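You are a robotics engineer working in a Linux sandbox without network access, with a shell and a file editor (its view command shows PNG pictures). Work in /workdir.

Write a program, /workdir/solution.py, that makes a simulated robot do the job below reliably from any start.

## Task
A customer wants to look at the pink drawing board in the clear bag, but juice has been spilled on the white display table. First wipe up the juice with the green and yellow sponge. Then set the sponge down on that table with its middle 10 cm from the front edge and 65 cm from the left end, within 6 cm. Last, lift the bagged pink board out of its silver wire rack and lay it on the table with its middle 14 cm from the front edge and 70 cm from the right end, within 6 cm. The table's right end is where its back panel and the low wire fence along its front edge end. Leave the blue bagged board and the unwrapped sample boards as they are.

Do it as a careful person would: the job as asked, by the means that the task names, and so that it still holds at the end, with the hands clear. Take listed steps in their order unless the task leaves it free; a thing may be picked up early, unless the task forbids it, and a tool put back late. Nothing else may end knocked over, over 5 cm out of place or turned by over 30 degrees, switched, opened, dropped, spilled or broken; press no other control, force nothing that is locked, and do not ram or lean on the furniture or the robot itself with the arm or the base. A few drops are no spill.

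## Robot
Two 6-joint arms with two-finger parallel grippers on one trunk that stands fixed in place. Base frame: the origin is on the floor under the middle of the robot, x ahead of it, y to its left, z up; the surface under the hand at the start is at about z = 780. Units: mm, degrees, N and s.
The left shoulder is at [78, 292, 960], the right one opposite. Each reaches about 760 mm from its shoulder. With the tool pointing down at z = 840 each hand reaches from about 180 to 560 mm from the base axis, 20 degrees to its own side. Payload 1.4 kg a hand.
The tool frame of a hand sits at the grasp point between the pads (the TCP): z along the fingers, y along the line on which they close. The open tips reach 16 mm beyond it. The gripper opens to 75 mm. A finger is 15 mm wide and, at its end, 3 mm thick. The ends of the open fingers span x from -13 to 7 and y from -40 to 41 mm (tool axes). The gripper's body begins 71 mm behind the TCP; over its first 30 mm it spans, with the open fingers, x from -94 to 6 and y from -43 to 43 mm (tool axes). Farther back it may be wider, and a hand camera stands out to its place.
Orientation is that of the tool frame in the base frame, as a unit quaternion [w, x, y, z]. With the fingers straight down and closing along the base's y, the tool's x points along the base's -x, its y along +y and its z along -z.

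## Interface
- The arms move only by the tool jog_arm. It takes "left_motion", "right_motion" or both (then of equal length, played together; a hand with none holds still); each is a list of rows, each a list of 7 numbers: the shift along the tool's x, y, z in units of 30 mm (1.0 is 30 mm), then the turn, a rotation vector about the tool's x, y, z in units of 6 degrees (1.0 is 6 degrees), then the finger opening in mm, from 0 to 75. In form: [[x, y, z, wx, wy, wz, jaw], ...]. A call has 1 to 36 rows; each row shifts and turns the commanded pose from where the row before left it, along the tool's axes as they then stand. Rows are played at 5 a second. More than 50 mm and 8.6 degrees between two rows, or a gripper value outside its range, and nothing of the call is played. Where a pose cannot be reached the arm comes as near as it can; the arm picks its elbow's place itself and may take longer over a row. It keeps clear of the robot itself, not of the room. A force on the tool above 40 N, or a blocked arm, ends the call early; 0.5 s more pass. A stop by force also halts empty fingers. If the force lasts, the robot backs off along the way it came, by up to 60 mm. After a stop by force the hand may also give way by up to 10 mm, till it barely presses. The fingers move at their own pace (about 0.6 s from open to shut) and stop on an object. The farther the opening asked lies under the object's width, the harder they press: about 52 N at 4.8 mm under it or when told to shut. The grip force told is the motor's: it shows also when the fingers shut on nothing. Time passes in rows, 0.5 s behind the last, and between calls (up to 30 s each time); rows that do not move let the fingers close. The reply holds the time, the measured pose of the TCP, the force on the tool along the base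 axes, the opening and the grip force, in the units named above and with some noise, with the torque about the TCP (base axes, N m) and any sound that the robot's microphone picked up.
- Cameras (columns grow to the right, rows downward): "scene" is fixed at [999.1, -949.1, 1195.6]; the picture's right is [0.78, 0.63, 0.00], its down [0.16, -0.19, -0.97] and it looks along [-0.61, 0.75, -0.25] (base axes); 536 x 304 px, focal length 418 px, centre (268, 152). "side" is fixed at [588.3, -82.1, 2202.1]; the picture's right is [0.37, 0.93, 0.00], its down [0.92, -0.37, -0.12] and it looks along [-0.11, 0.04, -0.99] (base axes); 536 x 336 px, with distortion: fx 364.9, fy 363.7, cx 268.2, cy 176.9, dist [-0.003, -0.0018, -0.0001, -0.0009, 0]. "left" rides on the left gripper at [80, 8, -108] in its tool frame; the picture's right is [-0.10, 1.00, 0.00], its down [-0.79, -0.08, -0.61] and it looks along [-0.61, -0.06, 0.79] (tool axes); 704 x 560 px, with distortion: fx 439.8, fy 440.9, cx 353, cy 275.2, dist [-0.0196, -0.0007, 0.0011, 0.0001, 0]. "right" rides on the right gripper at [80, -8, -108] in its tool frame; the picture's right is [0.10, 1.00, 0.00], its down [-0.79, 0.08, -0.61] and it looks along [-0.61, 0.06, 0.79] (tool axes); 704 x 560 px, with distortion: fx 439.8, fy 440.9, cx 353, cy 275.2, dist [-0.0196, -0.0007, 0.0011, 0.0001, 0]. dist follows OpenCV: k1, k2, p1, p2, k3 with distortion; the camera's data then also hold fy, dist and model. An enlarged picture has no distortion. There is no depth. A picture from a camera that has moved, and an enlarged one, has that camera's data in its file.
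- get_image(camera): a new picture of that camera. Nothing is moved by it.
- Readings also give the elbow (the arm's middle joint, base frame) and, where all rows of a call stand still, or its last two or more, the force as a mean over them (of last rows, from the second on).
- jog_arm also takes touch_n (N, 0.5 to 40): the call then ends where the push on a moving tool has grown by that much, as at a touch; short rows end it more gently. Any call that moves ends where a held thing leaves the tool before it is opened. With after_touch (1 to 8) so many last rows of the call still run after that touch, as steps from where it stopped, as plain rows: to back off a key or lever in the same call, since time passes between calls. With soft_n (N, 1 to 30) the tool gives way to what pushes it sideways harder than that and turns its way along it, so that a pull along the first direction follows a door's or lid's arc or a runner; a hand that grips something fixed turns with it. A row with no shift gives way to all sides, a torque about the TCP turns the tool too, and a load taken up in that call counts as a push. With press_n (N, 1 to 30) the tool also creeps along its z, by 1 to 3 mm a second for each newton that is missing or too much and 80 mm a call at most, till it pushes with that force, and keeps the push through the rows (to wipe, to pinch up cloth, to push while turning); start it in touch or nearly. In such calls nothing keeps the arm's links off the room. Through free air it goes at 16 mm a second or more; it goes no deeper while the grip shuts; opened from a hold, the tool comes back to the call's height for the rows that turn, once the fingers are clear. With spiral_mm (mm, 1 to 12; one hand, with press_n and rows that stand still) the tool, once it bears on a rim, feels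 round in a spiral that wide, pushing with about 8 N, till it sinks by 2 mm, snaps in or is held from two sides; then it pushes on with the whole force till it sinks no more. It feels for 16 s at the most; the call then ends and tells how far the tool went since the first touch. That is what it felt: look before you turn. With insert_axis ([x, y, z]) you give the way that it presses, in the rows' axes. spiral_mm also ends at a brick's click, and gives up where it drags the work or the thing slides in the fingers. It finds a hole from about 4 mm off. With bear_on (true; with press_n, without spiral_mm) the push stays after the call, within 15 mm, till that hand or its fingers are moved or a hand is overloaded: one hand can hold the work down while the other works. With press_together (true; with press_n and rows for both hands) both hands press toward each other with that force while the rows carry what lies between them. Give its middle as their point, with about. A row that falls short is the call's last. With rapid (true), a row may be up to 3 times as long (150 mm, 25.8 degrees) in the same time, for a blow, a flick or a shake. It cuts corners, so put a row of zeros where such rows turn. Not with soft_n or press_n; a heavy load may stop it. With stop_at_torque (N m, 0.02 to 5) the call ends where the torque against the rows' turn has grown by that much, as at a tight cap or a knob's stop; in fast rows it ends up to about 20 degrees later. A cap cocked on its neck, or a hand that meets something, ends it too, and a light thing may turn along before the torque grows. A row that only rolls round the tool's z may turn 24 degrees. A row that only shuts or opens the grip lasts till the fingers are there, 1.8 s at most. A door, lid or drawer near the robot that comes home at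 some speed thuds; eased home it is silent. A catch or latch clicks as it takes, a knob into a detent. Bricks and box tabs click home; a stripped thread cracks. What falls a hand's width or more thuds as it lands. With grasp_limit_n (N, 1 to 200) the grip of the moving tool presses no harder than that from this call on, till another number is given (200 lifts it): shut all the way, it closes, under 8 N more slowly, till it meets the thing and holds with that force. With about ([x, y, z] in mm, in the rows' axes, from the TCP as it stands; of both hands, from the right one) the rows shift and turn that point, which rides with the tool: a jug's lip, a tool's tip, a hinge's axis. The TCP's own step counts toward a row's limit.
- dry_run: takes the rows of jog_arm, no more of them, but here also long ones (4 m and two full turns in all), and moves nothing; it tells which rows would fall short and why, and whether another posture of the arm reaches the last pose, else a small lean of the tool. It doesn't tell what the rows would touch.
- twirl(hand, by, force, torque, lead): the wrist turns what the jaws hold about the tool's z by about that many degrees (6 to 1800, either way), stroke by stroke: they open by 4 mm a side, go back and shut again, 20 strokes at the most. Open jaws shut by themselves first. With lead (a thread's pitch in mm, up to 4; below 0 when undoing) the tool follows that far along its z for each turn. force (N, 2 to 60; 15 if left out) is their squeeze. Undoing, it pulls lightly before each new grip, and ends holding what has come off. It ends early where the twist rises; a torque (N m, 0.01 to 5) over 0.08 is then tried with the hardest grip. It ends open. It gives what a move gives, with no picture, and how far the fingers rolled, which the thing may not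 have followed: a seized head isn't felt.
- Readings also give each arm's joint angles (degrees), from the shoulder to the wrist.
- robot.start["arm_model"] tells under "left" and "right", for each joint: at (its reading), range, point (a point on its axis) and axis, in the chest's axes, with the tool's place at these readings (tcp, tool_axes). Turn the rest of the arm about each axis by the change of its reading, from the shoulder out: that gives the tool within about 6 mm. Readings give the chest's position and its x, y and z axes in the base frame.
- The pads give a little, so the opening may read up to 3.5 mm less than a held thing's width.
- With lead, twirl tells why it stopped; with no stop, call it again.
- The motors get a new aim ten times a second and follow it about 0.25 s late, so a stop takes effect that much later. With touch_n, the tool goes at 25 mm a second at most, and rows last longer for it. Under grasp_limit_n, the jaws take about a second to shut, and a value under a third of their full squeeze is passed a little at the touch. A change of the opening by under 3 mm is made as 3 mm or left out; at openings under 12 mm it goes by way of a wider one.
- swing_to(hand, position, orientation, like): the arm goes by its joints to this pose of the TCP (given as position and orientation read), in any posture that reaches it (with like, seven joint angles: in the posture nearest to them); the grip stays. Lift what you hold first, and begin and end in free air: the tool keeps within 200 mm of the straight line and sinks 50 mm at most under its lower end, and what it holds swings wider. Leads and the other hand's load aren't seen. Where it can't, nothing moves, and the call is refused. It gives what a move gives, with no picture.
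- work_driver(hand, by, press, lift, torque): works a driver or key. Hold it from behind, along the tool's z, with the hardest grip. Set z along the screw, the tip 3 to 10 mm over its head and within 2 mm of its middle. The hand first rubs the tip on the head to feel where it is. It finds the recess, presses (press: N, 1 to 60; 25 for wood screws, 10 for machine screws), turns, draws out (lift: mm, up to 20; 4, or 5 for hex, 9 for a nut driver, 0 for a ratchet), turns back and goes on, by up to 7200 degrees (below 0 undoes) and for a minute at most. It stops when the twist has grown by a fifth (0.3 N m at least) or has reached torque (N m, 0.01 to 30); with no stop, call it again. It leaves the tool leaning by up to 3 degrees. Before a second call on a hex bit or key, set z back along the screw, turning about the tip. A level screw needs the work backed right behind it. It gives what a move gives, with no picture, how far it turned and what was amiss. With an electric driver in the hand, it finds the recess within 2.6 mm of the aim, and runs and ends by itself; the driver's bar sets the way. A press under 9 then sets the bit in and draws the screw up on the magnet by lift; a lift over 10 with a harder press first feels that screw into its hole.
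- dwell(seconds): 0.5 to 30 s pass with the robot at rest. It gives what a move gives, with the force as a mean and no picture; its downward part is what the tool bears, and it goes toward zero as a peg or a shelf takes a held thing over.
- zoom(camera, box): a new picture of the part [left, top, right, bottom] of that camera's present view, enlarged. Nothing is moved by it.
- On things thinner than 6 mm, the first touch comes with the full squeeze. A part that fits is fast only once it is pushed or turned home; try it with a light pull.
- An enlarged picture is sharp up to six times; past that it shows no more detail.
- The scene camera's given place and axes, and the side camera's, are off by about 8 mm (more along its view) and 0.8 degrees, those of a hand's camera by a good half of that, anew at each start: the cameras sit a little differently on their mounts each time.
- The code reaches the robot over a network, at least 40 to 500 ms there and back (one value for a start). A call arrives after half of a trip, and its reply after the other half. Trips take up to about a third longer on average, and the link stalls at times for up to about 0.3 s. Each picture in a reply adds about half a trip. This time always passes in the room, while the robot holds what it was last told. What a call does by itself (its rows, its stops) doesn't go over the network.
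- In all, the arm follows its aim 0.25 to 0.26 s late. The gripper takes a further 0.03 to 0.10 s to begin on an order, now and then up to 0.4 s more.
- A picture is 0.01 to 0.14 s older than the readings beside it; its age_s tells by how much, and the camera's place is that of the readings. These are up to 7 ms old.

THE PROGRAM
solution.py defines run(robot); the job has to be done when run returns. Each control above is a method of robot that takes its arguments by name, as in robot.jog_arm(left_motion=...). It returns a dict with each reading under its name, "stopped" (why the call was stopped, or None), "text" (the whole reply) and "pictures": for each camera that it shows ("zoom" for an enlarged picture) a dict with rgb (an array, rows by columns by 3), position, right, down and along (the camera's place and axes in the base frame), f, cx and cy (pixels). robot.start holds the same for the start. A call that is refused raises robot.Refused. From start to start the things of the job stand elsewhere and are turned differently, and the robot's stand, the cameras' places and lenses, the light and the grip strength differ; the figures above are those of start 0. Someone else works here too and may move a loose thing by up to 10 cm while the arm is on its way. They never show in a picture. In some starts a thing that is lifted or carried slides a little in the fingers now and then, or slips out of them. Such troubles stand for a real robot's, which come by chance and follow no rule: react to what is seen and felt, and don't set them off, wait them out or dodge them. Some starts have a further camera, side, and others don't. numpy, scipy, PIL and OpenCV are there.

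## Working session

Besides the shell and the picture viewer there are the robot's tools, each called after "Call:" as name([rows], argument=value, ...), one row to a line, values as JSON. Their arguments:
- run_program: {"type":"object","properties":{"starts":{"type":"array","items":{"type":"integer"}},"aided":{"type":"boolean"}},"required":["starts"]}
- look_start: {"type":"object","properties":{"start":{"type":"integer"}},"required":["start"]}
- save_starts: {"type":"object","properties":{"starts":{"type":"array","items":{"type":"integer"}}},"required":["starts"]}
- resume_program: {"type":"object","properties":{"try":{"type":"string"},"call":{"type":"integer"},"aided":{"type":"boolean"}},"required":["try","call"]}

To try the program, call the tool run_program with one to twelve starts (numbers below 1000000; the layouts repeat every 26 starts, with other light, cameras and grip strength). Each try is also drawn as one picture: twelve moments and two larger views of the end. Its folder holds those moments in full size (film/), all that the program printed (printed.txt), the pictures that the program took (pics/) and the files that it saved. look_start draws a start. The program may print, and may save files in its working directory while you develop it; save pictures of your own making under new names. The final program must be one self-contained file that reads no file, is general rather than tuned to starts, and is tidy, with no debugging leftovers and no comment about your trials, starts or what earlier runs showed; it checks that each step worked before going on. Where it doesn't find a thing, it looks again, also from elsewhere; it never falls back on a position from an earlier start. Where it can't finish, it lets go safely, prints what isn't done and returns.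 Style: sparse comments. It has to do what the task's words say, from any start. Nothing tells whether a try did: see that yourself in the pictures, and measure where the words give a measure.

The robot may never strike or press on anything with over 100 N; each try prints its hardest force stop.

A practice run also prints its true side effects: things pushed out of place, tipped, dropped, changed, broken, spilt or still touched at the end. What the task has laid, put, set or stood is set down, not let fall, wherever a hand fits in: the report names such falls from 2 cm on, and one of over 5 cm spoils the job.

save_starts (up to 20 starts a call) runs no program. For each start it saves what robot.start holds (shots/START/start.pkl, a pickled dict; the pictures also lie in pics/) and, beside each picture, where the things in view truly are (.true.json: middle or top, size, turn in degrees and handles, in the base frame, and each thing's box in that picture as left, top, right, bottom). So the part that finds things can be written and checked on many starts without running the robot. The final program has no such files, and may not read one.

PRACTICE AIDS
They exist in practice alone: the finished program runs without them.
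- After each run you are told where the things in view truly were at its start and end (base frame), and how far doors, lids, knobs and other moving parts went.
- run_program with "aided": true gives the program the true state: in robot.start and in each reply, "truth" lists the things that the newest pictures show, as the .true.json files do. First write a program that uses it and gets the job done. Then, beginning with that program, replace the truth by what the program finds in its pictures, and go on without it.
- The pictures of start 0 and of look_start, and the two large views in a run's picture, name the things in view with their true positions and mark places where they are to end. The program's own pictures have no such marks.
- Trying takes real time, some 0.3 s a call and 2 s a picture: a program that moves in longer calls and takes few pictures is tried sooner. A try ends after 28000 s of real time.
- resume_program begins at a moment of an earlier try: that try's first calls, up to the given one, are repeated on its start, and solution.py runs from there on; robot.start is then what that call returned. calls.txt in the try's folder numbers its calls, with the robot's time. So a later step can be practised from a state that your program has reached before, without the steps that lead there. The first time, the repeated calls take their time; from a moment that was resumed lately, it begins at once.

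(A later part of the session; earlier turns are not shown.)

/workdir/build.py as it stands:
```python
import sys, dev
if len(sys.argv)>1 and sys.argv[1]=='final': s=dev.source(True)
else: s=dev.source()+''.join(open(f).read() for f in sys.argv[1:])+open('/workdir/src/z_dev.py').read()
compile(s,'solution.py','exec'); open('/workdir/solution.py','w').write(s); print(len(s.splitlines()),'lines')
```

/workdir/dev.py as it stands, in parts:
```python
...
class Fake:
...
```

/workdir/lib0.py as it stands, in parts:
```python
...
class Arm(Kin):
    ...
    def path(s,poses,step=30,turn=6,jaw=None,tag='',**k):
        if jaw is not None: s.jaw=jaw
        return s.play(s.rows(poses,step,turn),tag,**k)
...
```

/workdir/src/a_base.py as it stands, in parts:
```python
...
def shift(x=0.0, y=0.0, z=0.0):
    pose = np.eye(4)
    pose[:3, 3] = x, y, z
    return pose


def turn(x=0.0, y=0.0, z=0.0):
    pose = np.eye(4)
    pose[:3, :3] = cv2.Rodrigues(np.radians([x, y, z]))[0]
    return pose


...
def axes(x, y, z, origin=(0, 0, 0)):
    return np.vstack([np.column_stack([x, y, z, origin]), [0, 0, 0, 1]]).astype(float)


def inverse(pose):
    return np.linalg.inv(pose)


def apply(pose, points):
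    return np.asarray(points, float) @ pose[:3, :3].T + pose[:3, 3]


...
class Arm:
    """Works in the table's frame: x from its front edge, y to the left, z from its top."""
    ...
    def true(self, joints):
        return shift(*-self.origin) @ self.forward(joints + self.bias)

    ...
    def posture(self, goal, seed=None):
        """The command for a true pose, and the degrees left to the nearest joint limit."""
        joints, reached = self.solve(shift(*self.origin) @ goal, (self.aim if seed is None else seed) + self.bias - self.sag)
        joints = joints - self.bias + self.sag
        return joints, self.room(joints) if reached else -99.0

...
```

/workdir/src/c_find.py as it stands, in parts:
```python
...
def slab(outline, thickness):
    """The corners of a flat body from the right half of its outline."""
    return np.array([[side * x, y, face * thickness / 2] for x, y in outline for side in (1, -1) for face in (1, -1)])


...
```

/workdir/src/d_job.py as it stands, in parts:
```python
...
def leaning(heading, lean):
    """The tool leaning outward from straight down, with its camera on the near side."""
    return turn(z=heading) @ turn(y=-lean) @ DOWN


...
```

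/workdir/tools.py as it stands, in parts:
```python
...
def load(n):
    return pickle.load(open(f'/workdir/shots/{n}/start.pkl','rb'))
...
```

```bash
cd /workdir; cat > /tmp/r.py <<'E'
import sys; sys.path.insert(0,'/workdir')
from dev import *
st=pickle.load(open('shots/0/start.pkl','rb')); arm=Arm(Fake(st),'right')
FACE_UP=axes([0,-1,0],[-1,0,0],[0,0,-1])
def hold(b,u=0,v=118): return shift(u,v,0)@turn(z=-b)@axes([1,0,0],[0,0,1],[0,-1,0])
def lay(cx,cy,phi,th): return shift(cx,cy,0)@turn(z=phi)@shift(145)@turn(y=th)@shift(-145,0,18)@FACE_UP
def racked(lean,head=0): return turn(z=head)@turn(y=-lean)@axes([0,1,0],[0,0,1],[1,0,0])
OUT=[(115,145),(190,95),(215,50),(225,-10),(218,-75),(200,-115),(165,-145)]
pts=np.vstack([slab(OUT,36),[[u,v,18*s] for u in(-110,-55,0,55,110) for v in(-145,) for s in(1,-1)]])
hdr=np.array([[-218-104*np.cos(a),v,-104*np.sin(a)] for a in np.radians([0,45,90]) for v in(-135,0,135)])
boxes={'table':([0,-700,-50],[800,1100,0]),'gift':([293,-85,0],[455,35,80]),'sample':([285,100,0],[560,560,36]),'hoop1':([20,-523,0],[26,-408,100]),'hoop2':([165,-523,0],[171,-408,170]),'hoop3':([257,-523,0],[263,-408,145]),'fence':([3,-700,0],[12,-190,45]),'stack':([-100,-1000,0],[330,-700,200])}
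def clear(B,dx,dy):
    out={}
    for nm,P in(('b',pts),('h',hdr)):
        P=apply(B,P)
        for k,(lo,hi) in boxes.items(): out[nm+k]=np.linalg.norm(np.maximum(np.maximum(lo-P,P-hi),0),axis=1).min()
        P=P+[395+dx,dy,780]; out[nm+'chest']=np.linalg.norm(np.maximum(np.maximum([-140,-380,880]-P,P-[140,380,1000]),0),axis=1).min()
    return out
if __name__=='__main__':
  for b in (0,5,10):
    for dx,dy in[(0,-50),(0,0),(0,50),(50,-50),(50,0),(50,50)]:
        arm.origin=np.array([395+dx,dy,780.]); B=shift(23,-422,128)@racked(38); g=B@hold(b)
        q0,r0=arm.posture(g@shift(z=-90),np.array([-20,0,100,40,90,85.])); q1,r1=arm.posture(g,q0); q2,r2=arm.posture(shift(10,0,60)@g,q1)
        q3,r3=arm.posture(shift(*(g[:3,3]+[30,30,190]))@racked(48)@hold(b,0,0),q2)
        print(b,dx,dy,'pre',q0,round(r0),'g',q1,round(r1),'high',q3,round(r3))
  for dx,dy in[(0,-50),(0,50),(50,-50)]:
    arm.origin=np.array([395+dx,dy,780.]); print(arm.posture(shift(z=100)@lay(95,30,0,25)@hold(5),np.array([45,30,100,-30,90,-90.])))
  arm.origin=np.array([0,0,0.]); print(arm.posture(shift(430,-200,1200)@leaning(0,55),np.array([20,0,80,40,90,0.])))
E
python /tmp/r.py
```

```text
0 0 -50 pre [-59.4  -9.5 101.6  66.2  58.   36.9] 22 g [-49.7  -4.7 114.1  43.7  62.   47.1] 44 high [-44.1  -2.5  73.6  70.3  58.9  57.1] 18
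0 0 0 pre [-52.4 -19.4 109.2  64.6  60.8  44.3] 23 g [-42.2 -13.5 122.   41.4  65.6  54.5] 47 high [-35.3 -10.1  81.   66.9  64.6  64.7] 21
0 0 50 pre [-42.2 -28.4 115.   63.4  65.6  54.5] 25 g [-32.3 -21.4 127.9  40.   70.8  63.5] 47 high [-24.1 -15.9  85.9  64.6  72.3  73.4] 23
0 50 -50 pre [-50.5  -4.7  97.9  60.3  61.6  46.3] 28 g [-42.8   2.2 107.9  40.1  65.3  53.9] 48 high [-37.5   4.9  66.6  67.1  63.1  62.8] 21
0 50 0 pre [-43.  -13.3 105.6  58.   65.2  53.7] 30 g [-35.4  -5.3 115.6  37.2  69.1  60.7] 51 high [-29.3  -2.   74.4  63.6  68.7  69.4] 24
0 50 50 pre [-33.1 -20.8 111.3  56.3  70.4  62.8] 32 g [-26.4 -11.6 121.3  35.3  74.1  68.6] 49 high [-19.5  -7.   79.4  61.3  75.6  76.7] 27
5 0 -50 pre [-56.9 -15.2 106.2  61.6  62.2  41.7] 26 g [-48.   -8.5 117.5  39.7  66.6  50.3] 48 high [-42.1  -5.8  76.9  66.6  64.4  60.2] 21
5 0 0 pre [-48.7 -24.6 112.6  61.1  66.2  49.7] 27 g [-39.8 -17.  124.5  38.6  71.   57.7] 49 high [-32.6 -12.7  83.1  64.5  71.   67.6] 24
5 0 50 pre [-36.5 -32.9 117.2  61.   72.8  60.6] 27 g [-29.2 -24.3 129.6  38.4  77.1  66.8] 45 high [-20.6 -17.6  86.9  63.4  79.7  76.2] 25
5 50 -50 pre [-47.7  -9.8 102.5  55.9  66.7  50.6] 32 g [-41.   -1.1 111.2  36.4  70.3  56.7] 52 high [-35.5   1.8  70.1  63.7  68.9  65.4] 24
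5 50 0 pre [-39.2 -17.8 109.   54.8  71.4  58.3] 33 g [-33.2  -8.2 118.1  34.6  74.8  63.5] 53 high [-26.8  -4.4  76.6  61.4  75.2  71.8] 27
5 50 50 pre [-27.9 -24.4 113.4  54.4  77.9  67.8] 34 g [-23.6 -14.  122.9  33.8  80.4  71.3] 47 high [-16.5  -8.6  80.5  60.3  82.7  78.9] 28
10 0 -50 pre [-53.7 -20.6 110.4  57.5  67.3  46.5] 31 g [-46.  -12.  120.7  36.1  71.6  53.3] 52 high [-39.7  -8.8  79.9  63.3  70.5  63. ] 25
10 0 0 pre [-43.9 -29.4 115.7  58.1  72.8  55.1] 30 g [-37.1 -20.1 126.9  36.1  76.8  60.8] 48 high [-29.5 -15.   84.9  62.4  78.   70.3] 26
10 0 50 pre [-29.4 -36.5 119.   59.2  81.6  67. ] 29 g [-25.6 -26.8 131.   37.1  83.9  70. ] 44 high [-16.6 -19.   87.7  62.5  87.5  78.9] 25
10 50 -50 pre [-44.2 -14.4 106.7  52.1  72.6  54.9] 36 g [-39.   -4.2 114.3  33.   75.7  59.2] 55 high [-33.3  -0.9  73.1  60.8  75.1  67.7] 27
10 50 0 pre [-34.5 -21.7 111.9  52.2  78.4  62.9] 36 g [-30.6 -10.8 120.3  32.3  80.8  66. ] 52 high [-24.   -6.4  78.5  59.6  82.   74. ] 28
10 50 50 pre [-21.9 -27.1 115.2  53.   86.3  72.8] 35 g [-20.6 -15.9 124.3  32.6  87.1  73.9] 44 high [-13.3  -9.7  81.4  59.6  90.   81.2] 28
(array([ 58.3,  11.2, 114.7,   1.7, 136.3, -58.6]), np.float64(41.71846635087195))
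(array([ 65. ,  30. ,  87.4,  15. , 141.4, -52.1]), np.float64(36.601118804210074))
(array([ 52.1,  16.7, 108.5,  -1.2, 131.2, -63.7]), np.float64(46.7773295828234))
(array([ 21.1,  -0.6,  67.4,  60.1, 107.2,  12.5]), np.float64(27.887102986842386))
```

```bash
cd /workdir; cat > /tmp/r2.py <<'E'
import sys; sys.path.insert(0,'/workdir'); sys.path.insert(0,'/tmp')
from r import *
H=hold(0,-8)
for lift,mids in [(190,[]),(190,[(20,-5,75,55,105,10)]),(160,[(15,-5,80,52,105,20)]),(150,[(10,-10,85,52,105,60),(40,0,90,35,120,-20)])]:
    print('lift',lift,mids)
    for dx,dy in[(0,-50),(0,50),(50,-50),(50,50)]:
        arm.origin=np.array([395+dx,dy,780.]); B=shift(23,-422,128)@racked(38); g=B@H
        q3,r3=arm.posture(shift(*(g[:3,3]+[30,30,lift]))@racked(45)@hold(0,0,0),np.array([-20,0,100,40,90,85.]))
        q5,r5=arm.posture(shift(z=90)@lay(95,30,0,25)@H,np.array([45,30,100,-30,90,-90.]))
        Q=[q3]+[np.array(m,float) for m in mids]+[q5]; worst={}
        for a,b in zip(Q,Q[1:]):
            for q in np.linspace(a,b,30):
                for k,v in clear(arm.true(q)@inverse(H),dx,dy).items(): worst[k]=min(worst.get(k,999),v)
        print('  ',dx,dy,round(r3),{k:int(v) for k,v in worst.items() if v<110})
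    print('   centres',[ (arm.true(q)@inverse(H))[:3,3].round().tolist() for a,b in zip(Q,Q[1:]) for q in np.linspace(a,b,3)])
E
python /tmp/r2.py
```

```text
lift 190 []
   0 -50 12 {'btable': 0, 'bgift': 0, 'bsample': 56, 'bhoop2': 17, 'bhoop3': 20, 'bfence': 0, 'bstack': 109, 'hsample': 87, 'hhoop2': 82, 'hhoop3': 59, 'hstack': 16}
   0 50 19 {'btable': 0, 'bgift': 9, 'bsample': 64, 'bhoop1': 109, 'bhoop2': 26, 'bhoop3': 26, 'bfence': 0, 'bstack': 109, 'hsample': 87, 'hhoop2': 91, 'hhoop3': 86, 'hstack': 15}
   50 -50 15 {'btable': 0, 'bgift': 7, 'bsample': 61, 'bhoop2': 22, 'bhoop3': 31, 'bfence': 0, 'bstack': 109, 'hsample': 87, 'hhoop2': 80, 'hhoop3': 67, 'hstack': 16}
   50 50 21 {'btable': 0, 'bgift': 10, 'bsample': 66, 'bhoop2': 29, 'bhoop3': 36, 'bfence': 2, 'bstack': 109, 'hsample': 87, 'hhoop2': 86, 'hhoop3': 87, 'hstack': 16}
   centres [[64.0, -392.0, 328.0], [169.0, -237.0, 201.0], [116.0, 30.0, 168.0]]
lift 190 [(20, -5, 75, 55, 105, 10)]
   0 -50 12 {'btable': 52, 'bgift': 40, 'bsample': 70, 'bhoop2': 39, 'bhoop3': 91, 'bfence': 67, 'bstack': 109, 'hsample': 87, 'hhoop2': 71, 'hhoop3': 109, 'hstack': 16}
   0 50 19 {'btable': 58, 'bgift': 36, 'bsample': 70, 'bhoop2': 43, 'bhoop3': 101, 'bfence': 73, 'bstack': 109, 'hsample': 87, 'hhoop2': 95, 'hstack': 16}
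   50 -50 15 {'btable': 58, 'bgift': 49, 'bsample': 70, 'bhoop2': 42, 'bhoop3': 104, 'bfence': 58, 'bstack': 109, 'hsample': 87, 'hhoop2': 67, 'hstack': 16}
   50 50 21 {'btable': 67, 'bgift': 46, 'bsample': 70, 'bhoop1': 106, 'bhoop2': 43, 'bfence': 61, 'bstack': 109, 'hsample': 87, 'hhoop2': 90, 'hstack': 16}
   centres [[64.0, -392.0, 328.0], [71.0, -319.0, 319.0], [74.0, -252.0, 340.0], [74.0, -252.0, 340.0], [146.0, -126.0, 257.0], [116.0, 30.0, 168.0]]
lift 160 [(15, -5, 80, 52, 105, 20)]
   0 -50 20 {'btable': 26, 'bgift': 36, 'bsample': 70, 'bhoop2': 9, 'bhoop3': 68, 'bfence': 43, 'bstack': 95, 'hsample': 87, 'hhoop1': 109, 'hhoop2': 61, 'hhoop3': 89, 'hstack': 2}
   0 50 26 {'btable': 33, 'bgift': 31, 'bsample': 70, 'bhoop2': 14, 'bhoop3': 76, 'bfence': 51, 'bstack': 95, 'hsample': 87, 'hhoop1': 109, 'hhoop2': 92, 'hstack': 2}
   50 -50 23 {'btable': 32, 'bgift': 45, 'bsample': 70, 'bhoop2': 12, 'bhoop3': 82, 'bfence': 29, 'bstack': 95, 'hsample': 87, 'hhoop1': 109, 'hhoop2': 53, 'hhoop3': 100, 'hstack': 2}
   50 50 29 {'btable': 41, 'bgift': 42, 'bsample': 70, 'bhoop1': 102, 'bhoop2': 15, 'bhoop3': 91, 'bfence': 40, 'bstack': 95, 'hsample': 87, 'hhoop1': 109, 'hhoop2': 85, 'hstack': 2}
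   centres [[64.0, -392.0, 298.0], [76.0, -336.0, 293.0], [84.0, -283.0, 313.0], [84.0, -283.0, 313.0], [153.0, -148.0, 240.0], [116.0, 30.0, 168.0]]
lift 150 [(10, -10, 85, 52, 105, 60), (40, 0, 90, 35, 120, -20)]
   0 -50 23 {'btable': 57, 'bgift': 48, 'bsample': 70, 'bhoop2': 0, 'bhoop3': 69, 'bfence': 62, 'bstack': 92, 'hsample': 87, 'hhoop1': 107, 'hhoop2': 36, 'hhoop3': 93, 'hfence': 104, 'hstack': 0}
   0 50 28 {'btable': 57, 'bgift': 46, 'bsample': 70, 'bhoop2': 6, 'bhoop3': 78, 'bfence': 50, 'bstack': 92, 'hsample': 87, 'hhoop1': 107, 'hhoop2': 85, 'hfence': 104, 'hstack': 0}
   50 -50 26 {'btable': 57, 'bgift': 53, 'bsample': 70, 'bhoop2': 3, 'bhoop3': 83, 'bfence': 48, 'bstack': 92, 'hsample': 87, 'hhoop1': 107, 'hhoop2': 34, 'hfence': 104, 'hstack': 0}
   50 50 31 {'btable': 57, 'bgift': 53, 'bsample': 70, 'bhoop1': 99, 'bhoop2': 9, 'bhoop3': 92, 'bfence': 32, 'bstack': 92, 'hsample': 87, 'hhoop1': 107, 'hhoop2': 80, 'hfence': 104, 'hstack': 0}
   centres [[64.0, -392.0, 288.0], [76.0, -346.0, 298.0], [80.0, -299.0, 324.0], [80.0, -299.0, 324.0], [90.0, -231.0, 293.0], [93.0, -155.0, 285.0], [93.0, -155.0, 285.0], [125.0, -65.0, 235.0], [116.0, 30.0, 168.0]]
```

```bash
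cd /workdir && ls && wc -l src/*.py dev.py build.py && cat src/a_base.py
```

```text
build.py
calib0.py
calib1.py
dev.py
exp
kin.py
lib0.py
pics
plan1.py
runs
shots
solution.py
src
start0
tips0.py
tools.py
view
  253 src/a_base.py
  113 src/b_calib.py
  125 src/c_find.py
   41 src/d_job.py
   39 src/z_dev.py
   38 dev.py
    4 build.py
  613 total
"""Wipe up the juice, put the sponge away, and lay the bagged board on the display table."""
import cv2
import numpy as np
from scipy import ndimage
from scipy.optimize import least_squares
from scipy.spatial.transform import Rotation

TABLE_HEIGHT = 780.0
HOLE_PITCH = 25.0
HOLE_INSET = 29.0
SPONGE = (90.0, 60.0, 32.0)
OPEN = 75.0
JOINTS = [0, 1, 3, 4, 5, 6]
FINGERTIPS = np.array([[4.5, -40.2, 16.0], [4.5, 40.2, 16.0]])


class Trouble(Exception):
    pass


# ---------------------------------------------------------------- geometry

def shift(x=0.0, y=0.0, z=0.0):
    pose = np.eye(4)
    pose[:3, 3] = x, y, z
    return pose


def turn(x=0.0, y=0.0, z=0.0):
    pose = np.eye(4)
    pose[:3, :3] = cv2.Rodrigues(np.radians([x, y, z]))[0]
    return pose


def nudge(change):
    return shift(*change[:3]) @ turn(*change[3:])


def axes(x, y, z, origin=(0, 0, 0)):
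    return np.vstack([np.column_stack([x, y, z, origin]), [0, 0, 0, 1]]).astype(float)


def inverse(pose):
    return np.linalg.inv(pose)


def apply(pose, points):
    return np.asarray(points, float) @ pose[:3, :3].T + pose[:3, 3]


def difference(a, b):
    """The shift and the turn from pose a to pose b, in a's axes."""
    step = inverse(a) @ b
    return np.r_[step[:3, 3], Rotation.from_matrix(step[:3, :3]).as_rotvec(degrees=True)]


def between(a, b, step, angle):
    change = difference(a, b)
    count = int(max(np.linalg.norm(change[:3]) / step, np.linalg.norm(change[3:]) / angle)) + 1
    return [a @ nudge(change * (k + 1) / count) for k in range(count)]


DOWN = turn(y=180)


# ---------------------------------------------------------------- cameras

def camera_pose(picture):
    return axes(picture["right"], picture["down"], picture["along"], picture["position"])


class View:
    """A picture of a hand's camera; its place follows the arm's calibration."""

    def __init__(self, arm, picture):
        self.arm, self.rgb = arm, picture["rgb"]
        self.joints = arm.solve(camera_pose(picture) @ inverse(arm.eye), arm.joints)[0]
        self.focal = np.array([picture["f"], picture.get("fy", picture["f"])])
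        self.centre = np.array([picture["cx"], picture["cy"]]) - 0.5
        self.dist = np.array(picture.get("dist", np.zeros(5)), float)
        self.size = np.array(self.rgb.shape[1::-1])

    @property
    def pose(self):
        return self.arm.true(self.joints) @ self.arm.eye @ nudge(self.arm.mount)

    def project(self, points, pose=None):
        local = apply(inverse(self.pose if pose is None else pose), points)
        flat = np.clip(local[..., :2] / np.maximum(local[..., 2:], 1e-3), -20, 20)
        x, y = flat[..., 0], flat[..., 1]
        k1, k2, p1, p2, k3 = self.dist
        r = np.minimum(x * x + y * y, 1.5)
        bend = np.stack([2 * p1 * x * y + p2 * (r + 2 * x * x), p1 * (r + 2 * y * y) + 2 * p2 * x * y], -1)
        return self.centre + self.focal * (flat * (1 + r * (k1 + r * (k2 + r * k3)))[..., None] + bend)

    def on_level(self, pixels, height=0.0):
        flat = ((np.asarray(pixels, float) - self.centre) / self.focal).reshape(-1, 1, 2)
        flat = cv2.undistortPoints(flat, np.eye(3), self.dist).reshape(-1, 2)
        pose = self.pose
        rays = np.c_[flat, np.ones(len(flat))] @ pose[:3, :3].T
        return pose[:3, 3] + rays * ((height - pose[2, 3]) / np.minimum(rays[:, 2:], -1e-3))

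    def depths(self, height):
        """For each pixel, the x at which its ray meets a level."""
        pixels = grid(*(np.arange(2, size, 4) for size in self.size))[..., :2].transpose(1, 0, 2)
        coarse = self.on_level(pixels, height)[:, 0].reshape(pixels.shape[:2])
        return cv2.resize(coarse, tuple(self.size.tolist()))

    def sample(self, image, points):
        """The image's values at points in space, and which of the points are in clear sight."""
        pixels = self.project(points).astype(np.float32)
        clear = cv2.remap((~self.arm.hidden).astype(np.uint8), pixels, None, cv2.INTER_NEAREST) > 0
        return cv2.remap(image, pixels, None, cv2.INTER_LINEAR), clear


def grid(xs, ys, height=0.0):
    return np.stack(np.meshgrid(xs, ys, [height], indexing="ij"), -1)[:, :, 0].astype(float)


# ---------------------------------------------------------------- arms

class Arm:
    """Works in the table's frame: x from its front edge, y to the left, z from its top."""

    def __init__(self, robot, side):
        self.robot, self.side = robot, side
        model, chest = robot.start["arm_model"][side], np.array(robot.start["chest position"])
        self.zero = np.array(model["at"])[JOINTS]
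        self.limits = np.array(model["range"])[JOINTS]
        self.twists = []
        for point, axis in zip(np.array(model["point"])[JOINTS] + chest, np.array(model["axis"])[JOINTS]):
            twist = np.zeros((4, 4))
            twist[:3, :3] = np.cross(np.eye(3), axis / np.linalg.norm(axis))
            twist[:3, 3] = -twist[:3, :3] @ point
            self.twists.append(twist)
        self.home = shift(*(model["tcp"] + chest))
        self.home[:3, :3] = Rotation.from_matrix(np.transpose(model["tool_axes"])).as_matrix()
        self.bias, self.mount, self.sag = np.zeros((3, 6))
        self.origin = np.array([0.0, 0.0, TABLE_HEIGHT])
        self.read(robot.start)
        self.aim, self.jaw = self.joints, min(self.width, OPEN)
        self.eye = inverse(self.reading) @ camera_pose(robot.start["pictures"][side])

    def forward(self, joints, with_twists=False):
        pose, twists = np.eye(4), []
        for twist, angle in zip(self.twists, np.radians(joints - self.zero)):
            if with_twists:
                twists.append(pose @ twist @ inverse(pose))
            pose = pose @ (np.eye(4) + np.sin(angle) * twist + (1 - np.cos(angle)) * twist @ twist)
        return (pose @ self.home, twists) if with_twists else pose @ self.home

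    def true(self, joints):
        return shift(*-self.origin) @ self.forward(joints + self.bias)

    def solve(self, goal, seed):
        """Joint angles for a pose, and whether they reach it."""
        joints = np.array(seed, float)
        for _ in range(30):
            pose, twists = self.forward(joints, True)
            error = np.r_[goal[:3, 3] - pose[:3, 3], 300 * cv2.Rodrigues(goal[:3, :3] @ pose[:3, :3].T)[0].ravel()]
            if np.linalg.norm(error) < 0.05:
                return joints, True
            slope = np.array([np.r_[t[:3] @ pose[:, 3], 300 * t[[2, 0, 1], [1, 2, 0]]] for t in twists])
            change = np.degrees(np.linalg.solve(slope @ slope.T + 25 * np.eye(6), slope @ error))
            joints += change / max(1, np.abs(change).max() / 15)
        return joints, False

    def room(self, joints):
        return np.minimum(joints - self.limits[:, 0], self.limits[:, 1] - joints).min()

    def posture(self, goal, seed=None):
        """The command for a true pose, and the degrees left to the nearest joint limit."""
        joints, reached = self.solve(shift(*self.origin) @ goal, (self.aim if seed is None else seed) + self.bias - self.sag)
        joints = joints - self.bias + self.sag
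        return joints, self.room(joints) if reached else -99.0

    def read(self, reply):
        w, x, y, z = reply[self.side + "_orientation"]
        self.reading = shift(*reply[self.side + "_position"])
        self.reading[:3, :3] = Rotation.from_quat([x, y, z, w]).as_matrix()
        self.joints = np.array(reply[self.side + "_joint angles"])[JOINTS]
        self.width = reply[self.side + "_width"]
        self.force = np.array(reply.get(self.side + "_mean force", reply[self.side + "_ft_force"]))

    @property
    def pose(self):
        return self.true(self.joints)

    @property
    def target(self):
        return self.true(self.aim - self.sag)

    def play(self, postures, **options):
        """Returns why the motion was stopped, or None."""
        for first in range(0, len(postures), 36):
            part = postures[first:first + 36]
            poses = [self.forward(joints) for joints in [self.aim] + part]
            rows = [(difference(a, b) / [30, 30, 30, 6, 6, 6]).tolist() + [float(self.jaw)]
                    for a, b in zip(poses, poses[1:])]
            reply = self.robot.jog_arm(**{self.side + "_motion": rows}, **options)
            self.read(reply)
            self.aim = part[-1]
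            stopped = reply["stopped"] or ("out of reach" if "out of reach" in reply["text"] else None)
            note(self.side, 'play', len(rows), options, 'p', self.pose[:3, 3], 'err', difference(self.target, self.pose), 'q', self.joints, 'F', self.force, 'w', self.width, stopped or '')  #DBG
            if stopped:
                self.aim = self.joints + self.sag
                return stopped
        return None

    def plan(self, goals, step, angle):
        postures, last = [self.aim], self.target
        for goal in goals:
            for pose in between(last, goal, step, angle):
                joints, room = self.posture(pose, postures[-1])
                if room < min(0.5, self.room(self.aim) - 1):
                    note('unreachable', pose[:3, 3], joints, room)  #DBG
                    raise Trouble("a pose is out of the %s arm's reach" % self.side)
                postures.append(joints)
            last = goal
        return postures[1:]

    def move(self, *goals, step=30, angle=6, **options):
        self.expect_free(self.play(self.plan(goals, step, angle), **options))

    def swing(self, joints, step=42, angle=7.5):
        way = np.linspace(self.aim, joints, 201)
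        postures, last = [], self.forward(self.aim)
        for here, ahead in zip(way, way[1:]):
            change = difference(last, self.forward(ahead))
            if np.linalg.norm(change[:3]) > step or np.linalg.norm(change[3:]) > angle:
                postures.append(here)
                last = self.forward(here)
        self.expect_free(self.play(postures + [way[-1]]))

    def settle(self, goal, tolerance=2.0, tries=3):
        """Takes up the joints' sag, in free air."""
        for _ in range(tries):
            error = difference(goal, self.pose)
            if np.linalg.norm(error[:3]) < tolerance and np.linalg.norm(error[3:]) < tolerance:
                return
            self.sag = self.aim - self.joints
            self.move(goal, step=10, angle=3)

    def grip(self, opening, **options):
        self.jaw = opening
        self.play([self.aim] * 2, **options)

    def expect_free(self, stopped):
        if stopped:
            raise Trouble("the %s arm was stopped: %s" % (self.side, stopped))

    def look(self):
        return View(self, self.robot.get_image(camera=self.side)["pictures"][self.side])
```

```bash
cd /workdir && cat src/b_calib.py src/c_find.py
```

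```text
# ---------------------------------------------------------------- calibration on the table's holes

def dark_spots(view):
    grey = cv2.cvtColor(view.rgb, cv2.COLOR_RGB2GRAY)
    ground = cv2.medianBlur(grey, 31).astype(np.float32)
    dark = np.clip(1 - cv2.GaussianBlur(grey.astype(np.float32), (0, 0), 0.7) / np.maximum(ground, 1), 0, 1)
    mask = (dark > 0.2) & (ground > 0.55 * np.percentile(ground, 90))
    _, labels, stats, _ = cv2.connectedComponentsWithStats(mask.astype(np.uint8))
    corner, size, area = stats[:, :2], stats[:, 2:4], stats[:, 4]
    good = (area >= 3) & (area < 400) & (area > 0.45 * size.prod(1)) & (size.max(1) < 3 * size.min(1))
    good &= (corner > 0).all(1) & (corner + size < view.size).all(1)
    return np.reshape(ndimage.center_of_mass(dark, labels, np.flatnonzero(good)), (-1, 2))[:, ::-1]


def row_model(row, points):
    """Where the hole of a given number lies, for evenly spaced holes seen in perspective."""
    k, places = np.array(list(row), float), points[list(row.values())]
    middle = places.mean(0)
    terms = np.c_[np.kron(np.c_[np.ones_like(k), k], np.eye(2)), -((places - middle) * k[:, None]).ravel()]
    fit = np.linalg.lstsq(np.r_[terms, [[0, 0, 0, 0, 40]]], np.r_[(places - middle).ravel(), 0], rcond=None)[0]
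    return lambda number: middle + (fit[:2] + fit[2:4] * number) / (1 + fit[4] * number)


def follow_row(points, first, second):
    row = {0: first, 1: second}
    for way, number in ((1, 1), (-1, 0)):
        missed = 0
        while missed < (7 if len(row) > 5 else 1):
            number += way
            distance = np.linalg.norm(points - row_model(row, points)(number), axis=1)
            if distance.min() < 2.2:
                row[number], missed = distance.argmin(), 0
            else:
                missed += 1
    return row


def hole_row(view):
    """Running numbers and pixels of the holes along the table's front edge."""
    pixels = dark_spots(view)
    if len(pixels) < 8:
        return None
    points = view.on_level(pixels)[:, :2]
    near = np.linalg.norm(points - view.pose[:2, 3], axis=1) < 800
    pixels, points = pixels[near], points[near]
    steps = points[None] - points[:, None]
    length = np.linalg.norm(steps, axis=2)
    rows, used = [], set()
    for first, second in zip(*np.nonzero((np.abs(length / HOLE_PITCH - 1) < 0.3) & (steps[..., 1] > 0.9 * length))):
        row = {} if first in used else follow_row(points, first, second)
        if len(row) >= 8 and len(row) > 0.6 * np.ptp(list(row)):
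            used |= set(row.values())
            rows.append(row)
    if not rows:
        return None
    # the shelf below has holes too, nearer to the robot
    front = max(points[list(row.values()), 0].mean() for row in rows)
    row = max((row for row in rows if points[list(row.values()), 0].mean() > front - 40), key=len)
    return np.array(list(row)), pixels[list(row.values())]


def gripper_mask(views):
    brightest = cv2.GaussianBlur(np.max([view.rgb.max(2) for view in views], 0), (0, 0), 0.8)
    level = (np.percentile(brightest, 80) + np.percentile(brightest, 10)) / 2
    dark = cv2.morphologyEx((brightest < level).astype(np.uint8), cv2.MORPH_OPEN, np.ones((3, 3)))
    labels = cv2.connectedComponents(dark)[1]
    return np.isin(labels, labels[-3]) & (labels > 0)


def fingertip_pixels(view, mask):
    tips = []
    for column, _ in view.project(FINGERTIPS, view.arm.eye).astype(int):
        rows, columns = np.nonzero(mask[:, column - 70:column + 70])
        tip = rows < rows.min() + 6
        tips.append([columns[tip].mean() + column - 70, rows.min() - 0.5])
    return np.array(tips)


def calibrate(arm, views):
    """Fits the joints' bias, the camera's mount and the table's place to the holes and the fingertips."""
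    seen = [(view, *row) for view, row in zip(views, map(hole_row, views)) if row]
    depths = np.array([view.on_level(pixels)[:, 0].mean() for view, _, pixels in seen])
    seen = [row for row, depth in zip(seen, depths) if abs(depth - np.median(depths)) < 70]
    if len(seen) < 4:
        return False
    mask = gripper_mask(views)
    tips = fingertip_pixels(views[0], mask)
    arm.hidden = cv2.dilate(mask.astype(np.uint8), np.ones((9, 9))) > 0
    spread = np.array([3, 1, 1, 2.5, 2.5, 2.5, 5, 5, 5, 0.5, 0.5, 0.5])

    def residuals(values, tie):
        arm.bias, arm.mount = values[:6], values[6:12]
        front, rise, phase = values[12:15]
        arm.origin = np.array([front, 0, TABLE_HEIGHT + rise])
        errors = [values[:12] / spread, [rise / 5]]
        errors.append((views[0].project(FINGERTIPS, arm.eye @ nudge(arm.mount)) - tips).ravel() / 2)
        for (view, numbers, pixels), first in zip(seen, values[15:]):
            holes = np.outer(first + numbers * HOLE_PITCH, [0, 1, 0]) + [HOLE_INSET, 0, 0]
            errors.append((view.project(holes) - pixels).ravel() / (0.3 * np.sqrt(len(numbers))))
            errors.append([tie * np.sin((first - phase) * np.pi / HOLE_PITCH)])
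        return np.concatenate(errors)

    firsts = [np.mean(view.on_level(pixels)[:, 1] - numbers * HOLE_PITCH) for view, numbers, pixels in seen]
    values = np.r_[np.zeros(12), arm.origin[0] + np.median(depths) - HOLE_INSET, 0, 0, firsts]
    values = least_squares(residuals, values, args=(0,), loss="soft_l1", f_scale=2).x
    values[14] = np.angle(np.exp(2j * np.pi * values[15:] / HOLE_PITCH).sum()) * HOLE_PITCH / (2 * np.pi)
    note('phases', (values[15:] - values[14] + 12.5) % 25 - 12.5, 'front', values[12:15])  #DBG
    fit = least_squares(residuals, values, args=(7,), loss="soft_l1", f_scale=2)
    residuals(fit.x, 0)
    note(arm.side, 'calibrated', 'cost', round(fit.cost, 1), fit.x[:15], 'tips', fit.fun[13:17] * 2, [(len(n), float(np.abs(v.project(np.outer(o + n * HOLE_PITCH, [0, 1, 0]) + [HOLE_INSET, 0, 0]) - p).max().round(1))) for (v, n, p), o in zip(seen, fit.x[15:])])  #DBG
    return fit.cost < 12 * len(seen)


# ---------------------------------------------------------------- finding things

def colours(view):
    """Hue (degrees), saturation and brightness, with the table's white as the reference."""
    pixels = view.rgb[::4, ::4].reshape(-1, 3).astype(np.float32)
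    plain = pixels[pixels.min(1) > 0.75 * pixels.max(1)]
    white = np.median(plain[plain.sum(1) >= np.percentile(plain.sum(1), 70)], axis=0)
    return cv2.cvtColor(cv2.GaussianBlur(view.rgb.astype(np.float32) / white, (0, 0), 0.8), cv2.COLOR_RGB2HSV)


def tinted(hsv, hues, saturation, brightness=(0.1, 9)):
    return (((hsv[..., 0] - hues[0]) % 360 < (hues[1] - hues[0]) % 360) & (hsv[..., 1] > saturation)
            & (hsv[..., 2] > brightness[0]) & (hsv[..., 2] < brightness[1]))


def tidy(mask):
    return ndimage.binary_closing(ndimage.binary_opening(mask, np.ones((3, 3))), np.ones((5, 5)))


def blobs(mask, least):
    count, labels, stats, _ = cv2.connectedComponentsWithStats(mask.astype(np.uint8))
    return [labels == k for k in 1 + np.argsort(-stats[1:, 4]) if stats[k, 4] >= least]


def table_end(view, way, depths):
    """The y at which the white top gives way to something darker, going outward from the camera."""
    ys = view.pose[1, 3] + way * np.arange(0, 700, 2.0)
    grey, clear = view.sample(view.rgb.mean(2), grid(np.arange(*depths, 3.0), ys))
    shown = clear.mean(0) > 0.5
    profile = np.array([np.median(grey[clear[:, k], k]) if shown[k] else np.nan for k in range(len(ys))])
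    windows = np.lib.stride_tricks.sliding_window_view(profile, 13)
    drop = np.nan_to_num(1 - np.median(windows[:, 8:], axis=1) / np.median(windows[:, :5], axis=1))
    steps = np.flatnonzero(drop > 0.05)
    if not len(steps):
        return None
    first = steps[0] + 4
    return ys[first + np.nanargmin(np.diff(profile[first:first + 10]))] + way


def juice(view, xs, ys):
    """Which points of a patch of the table are wet, and which are in clear sight."""
    hsv = colours(view)
    wet, clear = view.sample(tinted(hsv, (15, 43), 0.12, (0.6, 9)).astype(np.float32), grid(xs, ys))
    return cv2.morphologyEx(((wet > 0.5) & clear).astype(np.uint8), cv2.MORPH_OPEN, np.ones((3, 3))) > 0, clear


def find_spill(view):
    xs, ys = np.arange(10, 280, 2.0), np.arange(-300, 800, 2.0)
    wet, clear = juice(view, xs, ys)
    for blob in blobs(wet, 150)[:1]:
        if clear[ndimage.binary_dilation(blob, iterations=4)].all():
            return grid(xs, ys)[blob]
    return None


def rim(view, blob):
    """Pixels on a blob's outer edge that are not cut off by the gripper or the picture's border."""
    contour = max(cv2.findContours(blob.astype(np.uint8), cv2.RETR_EXTERNAL, cv2.CHAIN_APPROX_NONE)[0], key=len)[:, 0]
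    free = ndimage.binary_erosion(~view.arm.hidden, iterations=2)[contour[:, 1], contour[:, 0]]
    outer = outside(contour, contour) > -1.5
    pixels = contour[free & outer].astype(float)
    return pixels[::len(pixels) // 120 + 1]


def outside(pixels, corners):
    """How far each pixel lies outside the convex hull of the corners."""
    hull = corners[cv2.convexHull(np.float32(corners), returnPoints=False)[:, 0]].astype(float)
    sides = np.roll(hull, -1, axis=0) - hull
    normals = sides[:, ::-1] * [1, -1] / np.maximum(np.linalg.norm(sides, axis=1, keepdims=True), 1e-9)
    return (pixels @ normals.T - (normals * hull).sum(1)).max(1)


def slab(outline, thickness):
    """The corners of a flat body from the right half of its outline."""
    return np.array([[side * x, y, face * thickness / 2] for x, y in outline for side in (1, -1) for face in (1, -1)])


def fit_body(corners, rims, guess, spread):
    """The pose at which a convex body's outline meets the rims seen, and the misfit in mm."""
    cameras = [view.pose for view, _ in rims]
    scales = [np.linalg.norm(camera[:3, 3] - guess[:3, 3]) / view.focal[0] for camera, (view, _) in zip(cameras, rims)]

    def misses(values):
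        body = apply(guess @ nudge(values * spread), corners)
        return np.concatenate([scale * (outside(pixels, view.project(body, camera)) + 0.5)
                               for (view, pixels), camera, scale in zip(rims, cameras, scales)])

    values = np.zeros(6)
    for loss in ("soft_l1", "cauchy"):
        values = least_squares(lambda v: np.r_[misses(v), 2 * v], values, loss=loss, f_scale=2, max_nfev=40).x
    return guess @ nudge(values * spread), np.percentile(np.abs(misses(values)), 70)


def filled(view, blob, body):
    """The share of a body's outline that a blob fills, and the share that is in sight."""
    outline = cv2.convexHull(view.project(body).astype(np.int32))
    shown = (cv2.fillConvexPoly(np.zeros(blob.shape, np.uint8), outline, 1) > 0) & ~view.arm.hidden
    return (blob & shown).sum() / max(shown.sum(), 1), shown.sum() / max(cv2.contourArea(outline), 1)


def find_sponge(view):
    """The sponge's pose (x along its length) and its width and height as it lies."""
    hsv = colours(view)
    green = tinted(hsv, (85, 160), 0.2, (0.1, 0.7))
    mask = (green | tinted(hsv, (42, 85), 0.35, (0.1, 1.0))) & (view.depths(0) > -30) & (view.depths(SPONGE[2]) < 400)
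    found = []
    for blob in blobs(tidy(mask) & ~view.arm.hidden, 500)[:8]:
        points = view.on_level(np.argwhere(blob)[::7, ::-1], SPONGE[2] / 2)[:, :2]
        middle, sides, angle = cv2.minAreaRect(np.float32(points))
        pixels = rim(view, blob)
        if not (-15 < middle[0] < 330 and 30 < min(sides) and max(sides) < 170 and len(pixels) > 30):
            continue
        for width, height in (SPONGE[1:], SPONGE[:0:-1]):
            x, y = SPONGE[0] / 2, width / 2
            corners = slab([(x, y - 4), (x - 4, y), (x, 4 - y), (x - 4, -y)], height)
            for yaw in (angle, angle + 90):
                guess = shift(*middle, height / 2) @ turn(z=yaw)
                pose, misfit = fit_body(corners, [(view, pixels)], guess, np.array([50, 50, 0, 0, 0, 45]))
                share, shown = filled(view, blob, apply(pose, corners))
                if misfit < 2.5 and share > 0.75 and shown > 0.7:
                    found.append((misfit + (height > width), pose, width, height))
    note('sponge', [(round(m, 1), p[:3, 3], round(np.degrees(np.arctan2(p[1, 0], p[0, 0]))), w) for m, p, w, h in found])  #DBG
    return min(found, key=lambda fit: fit[0])[1:] if found else None
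```

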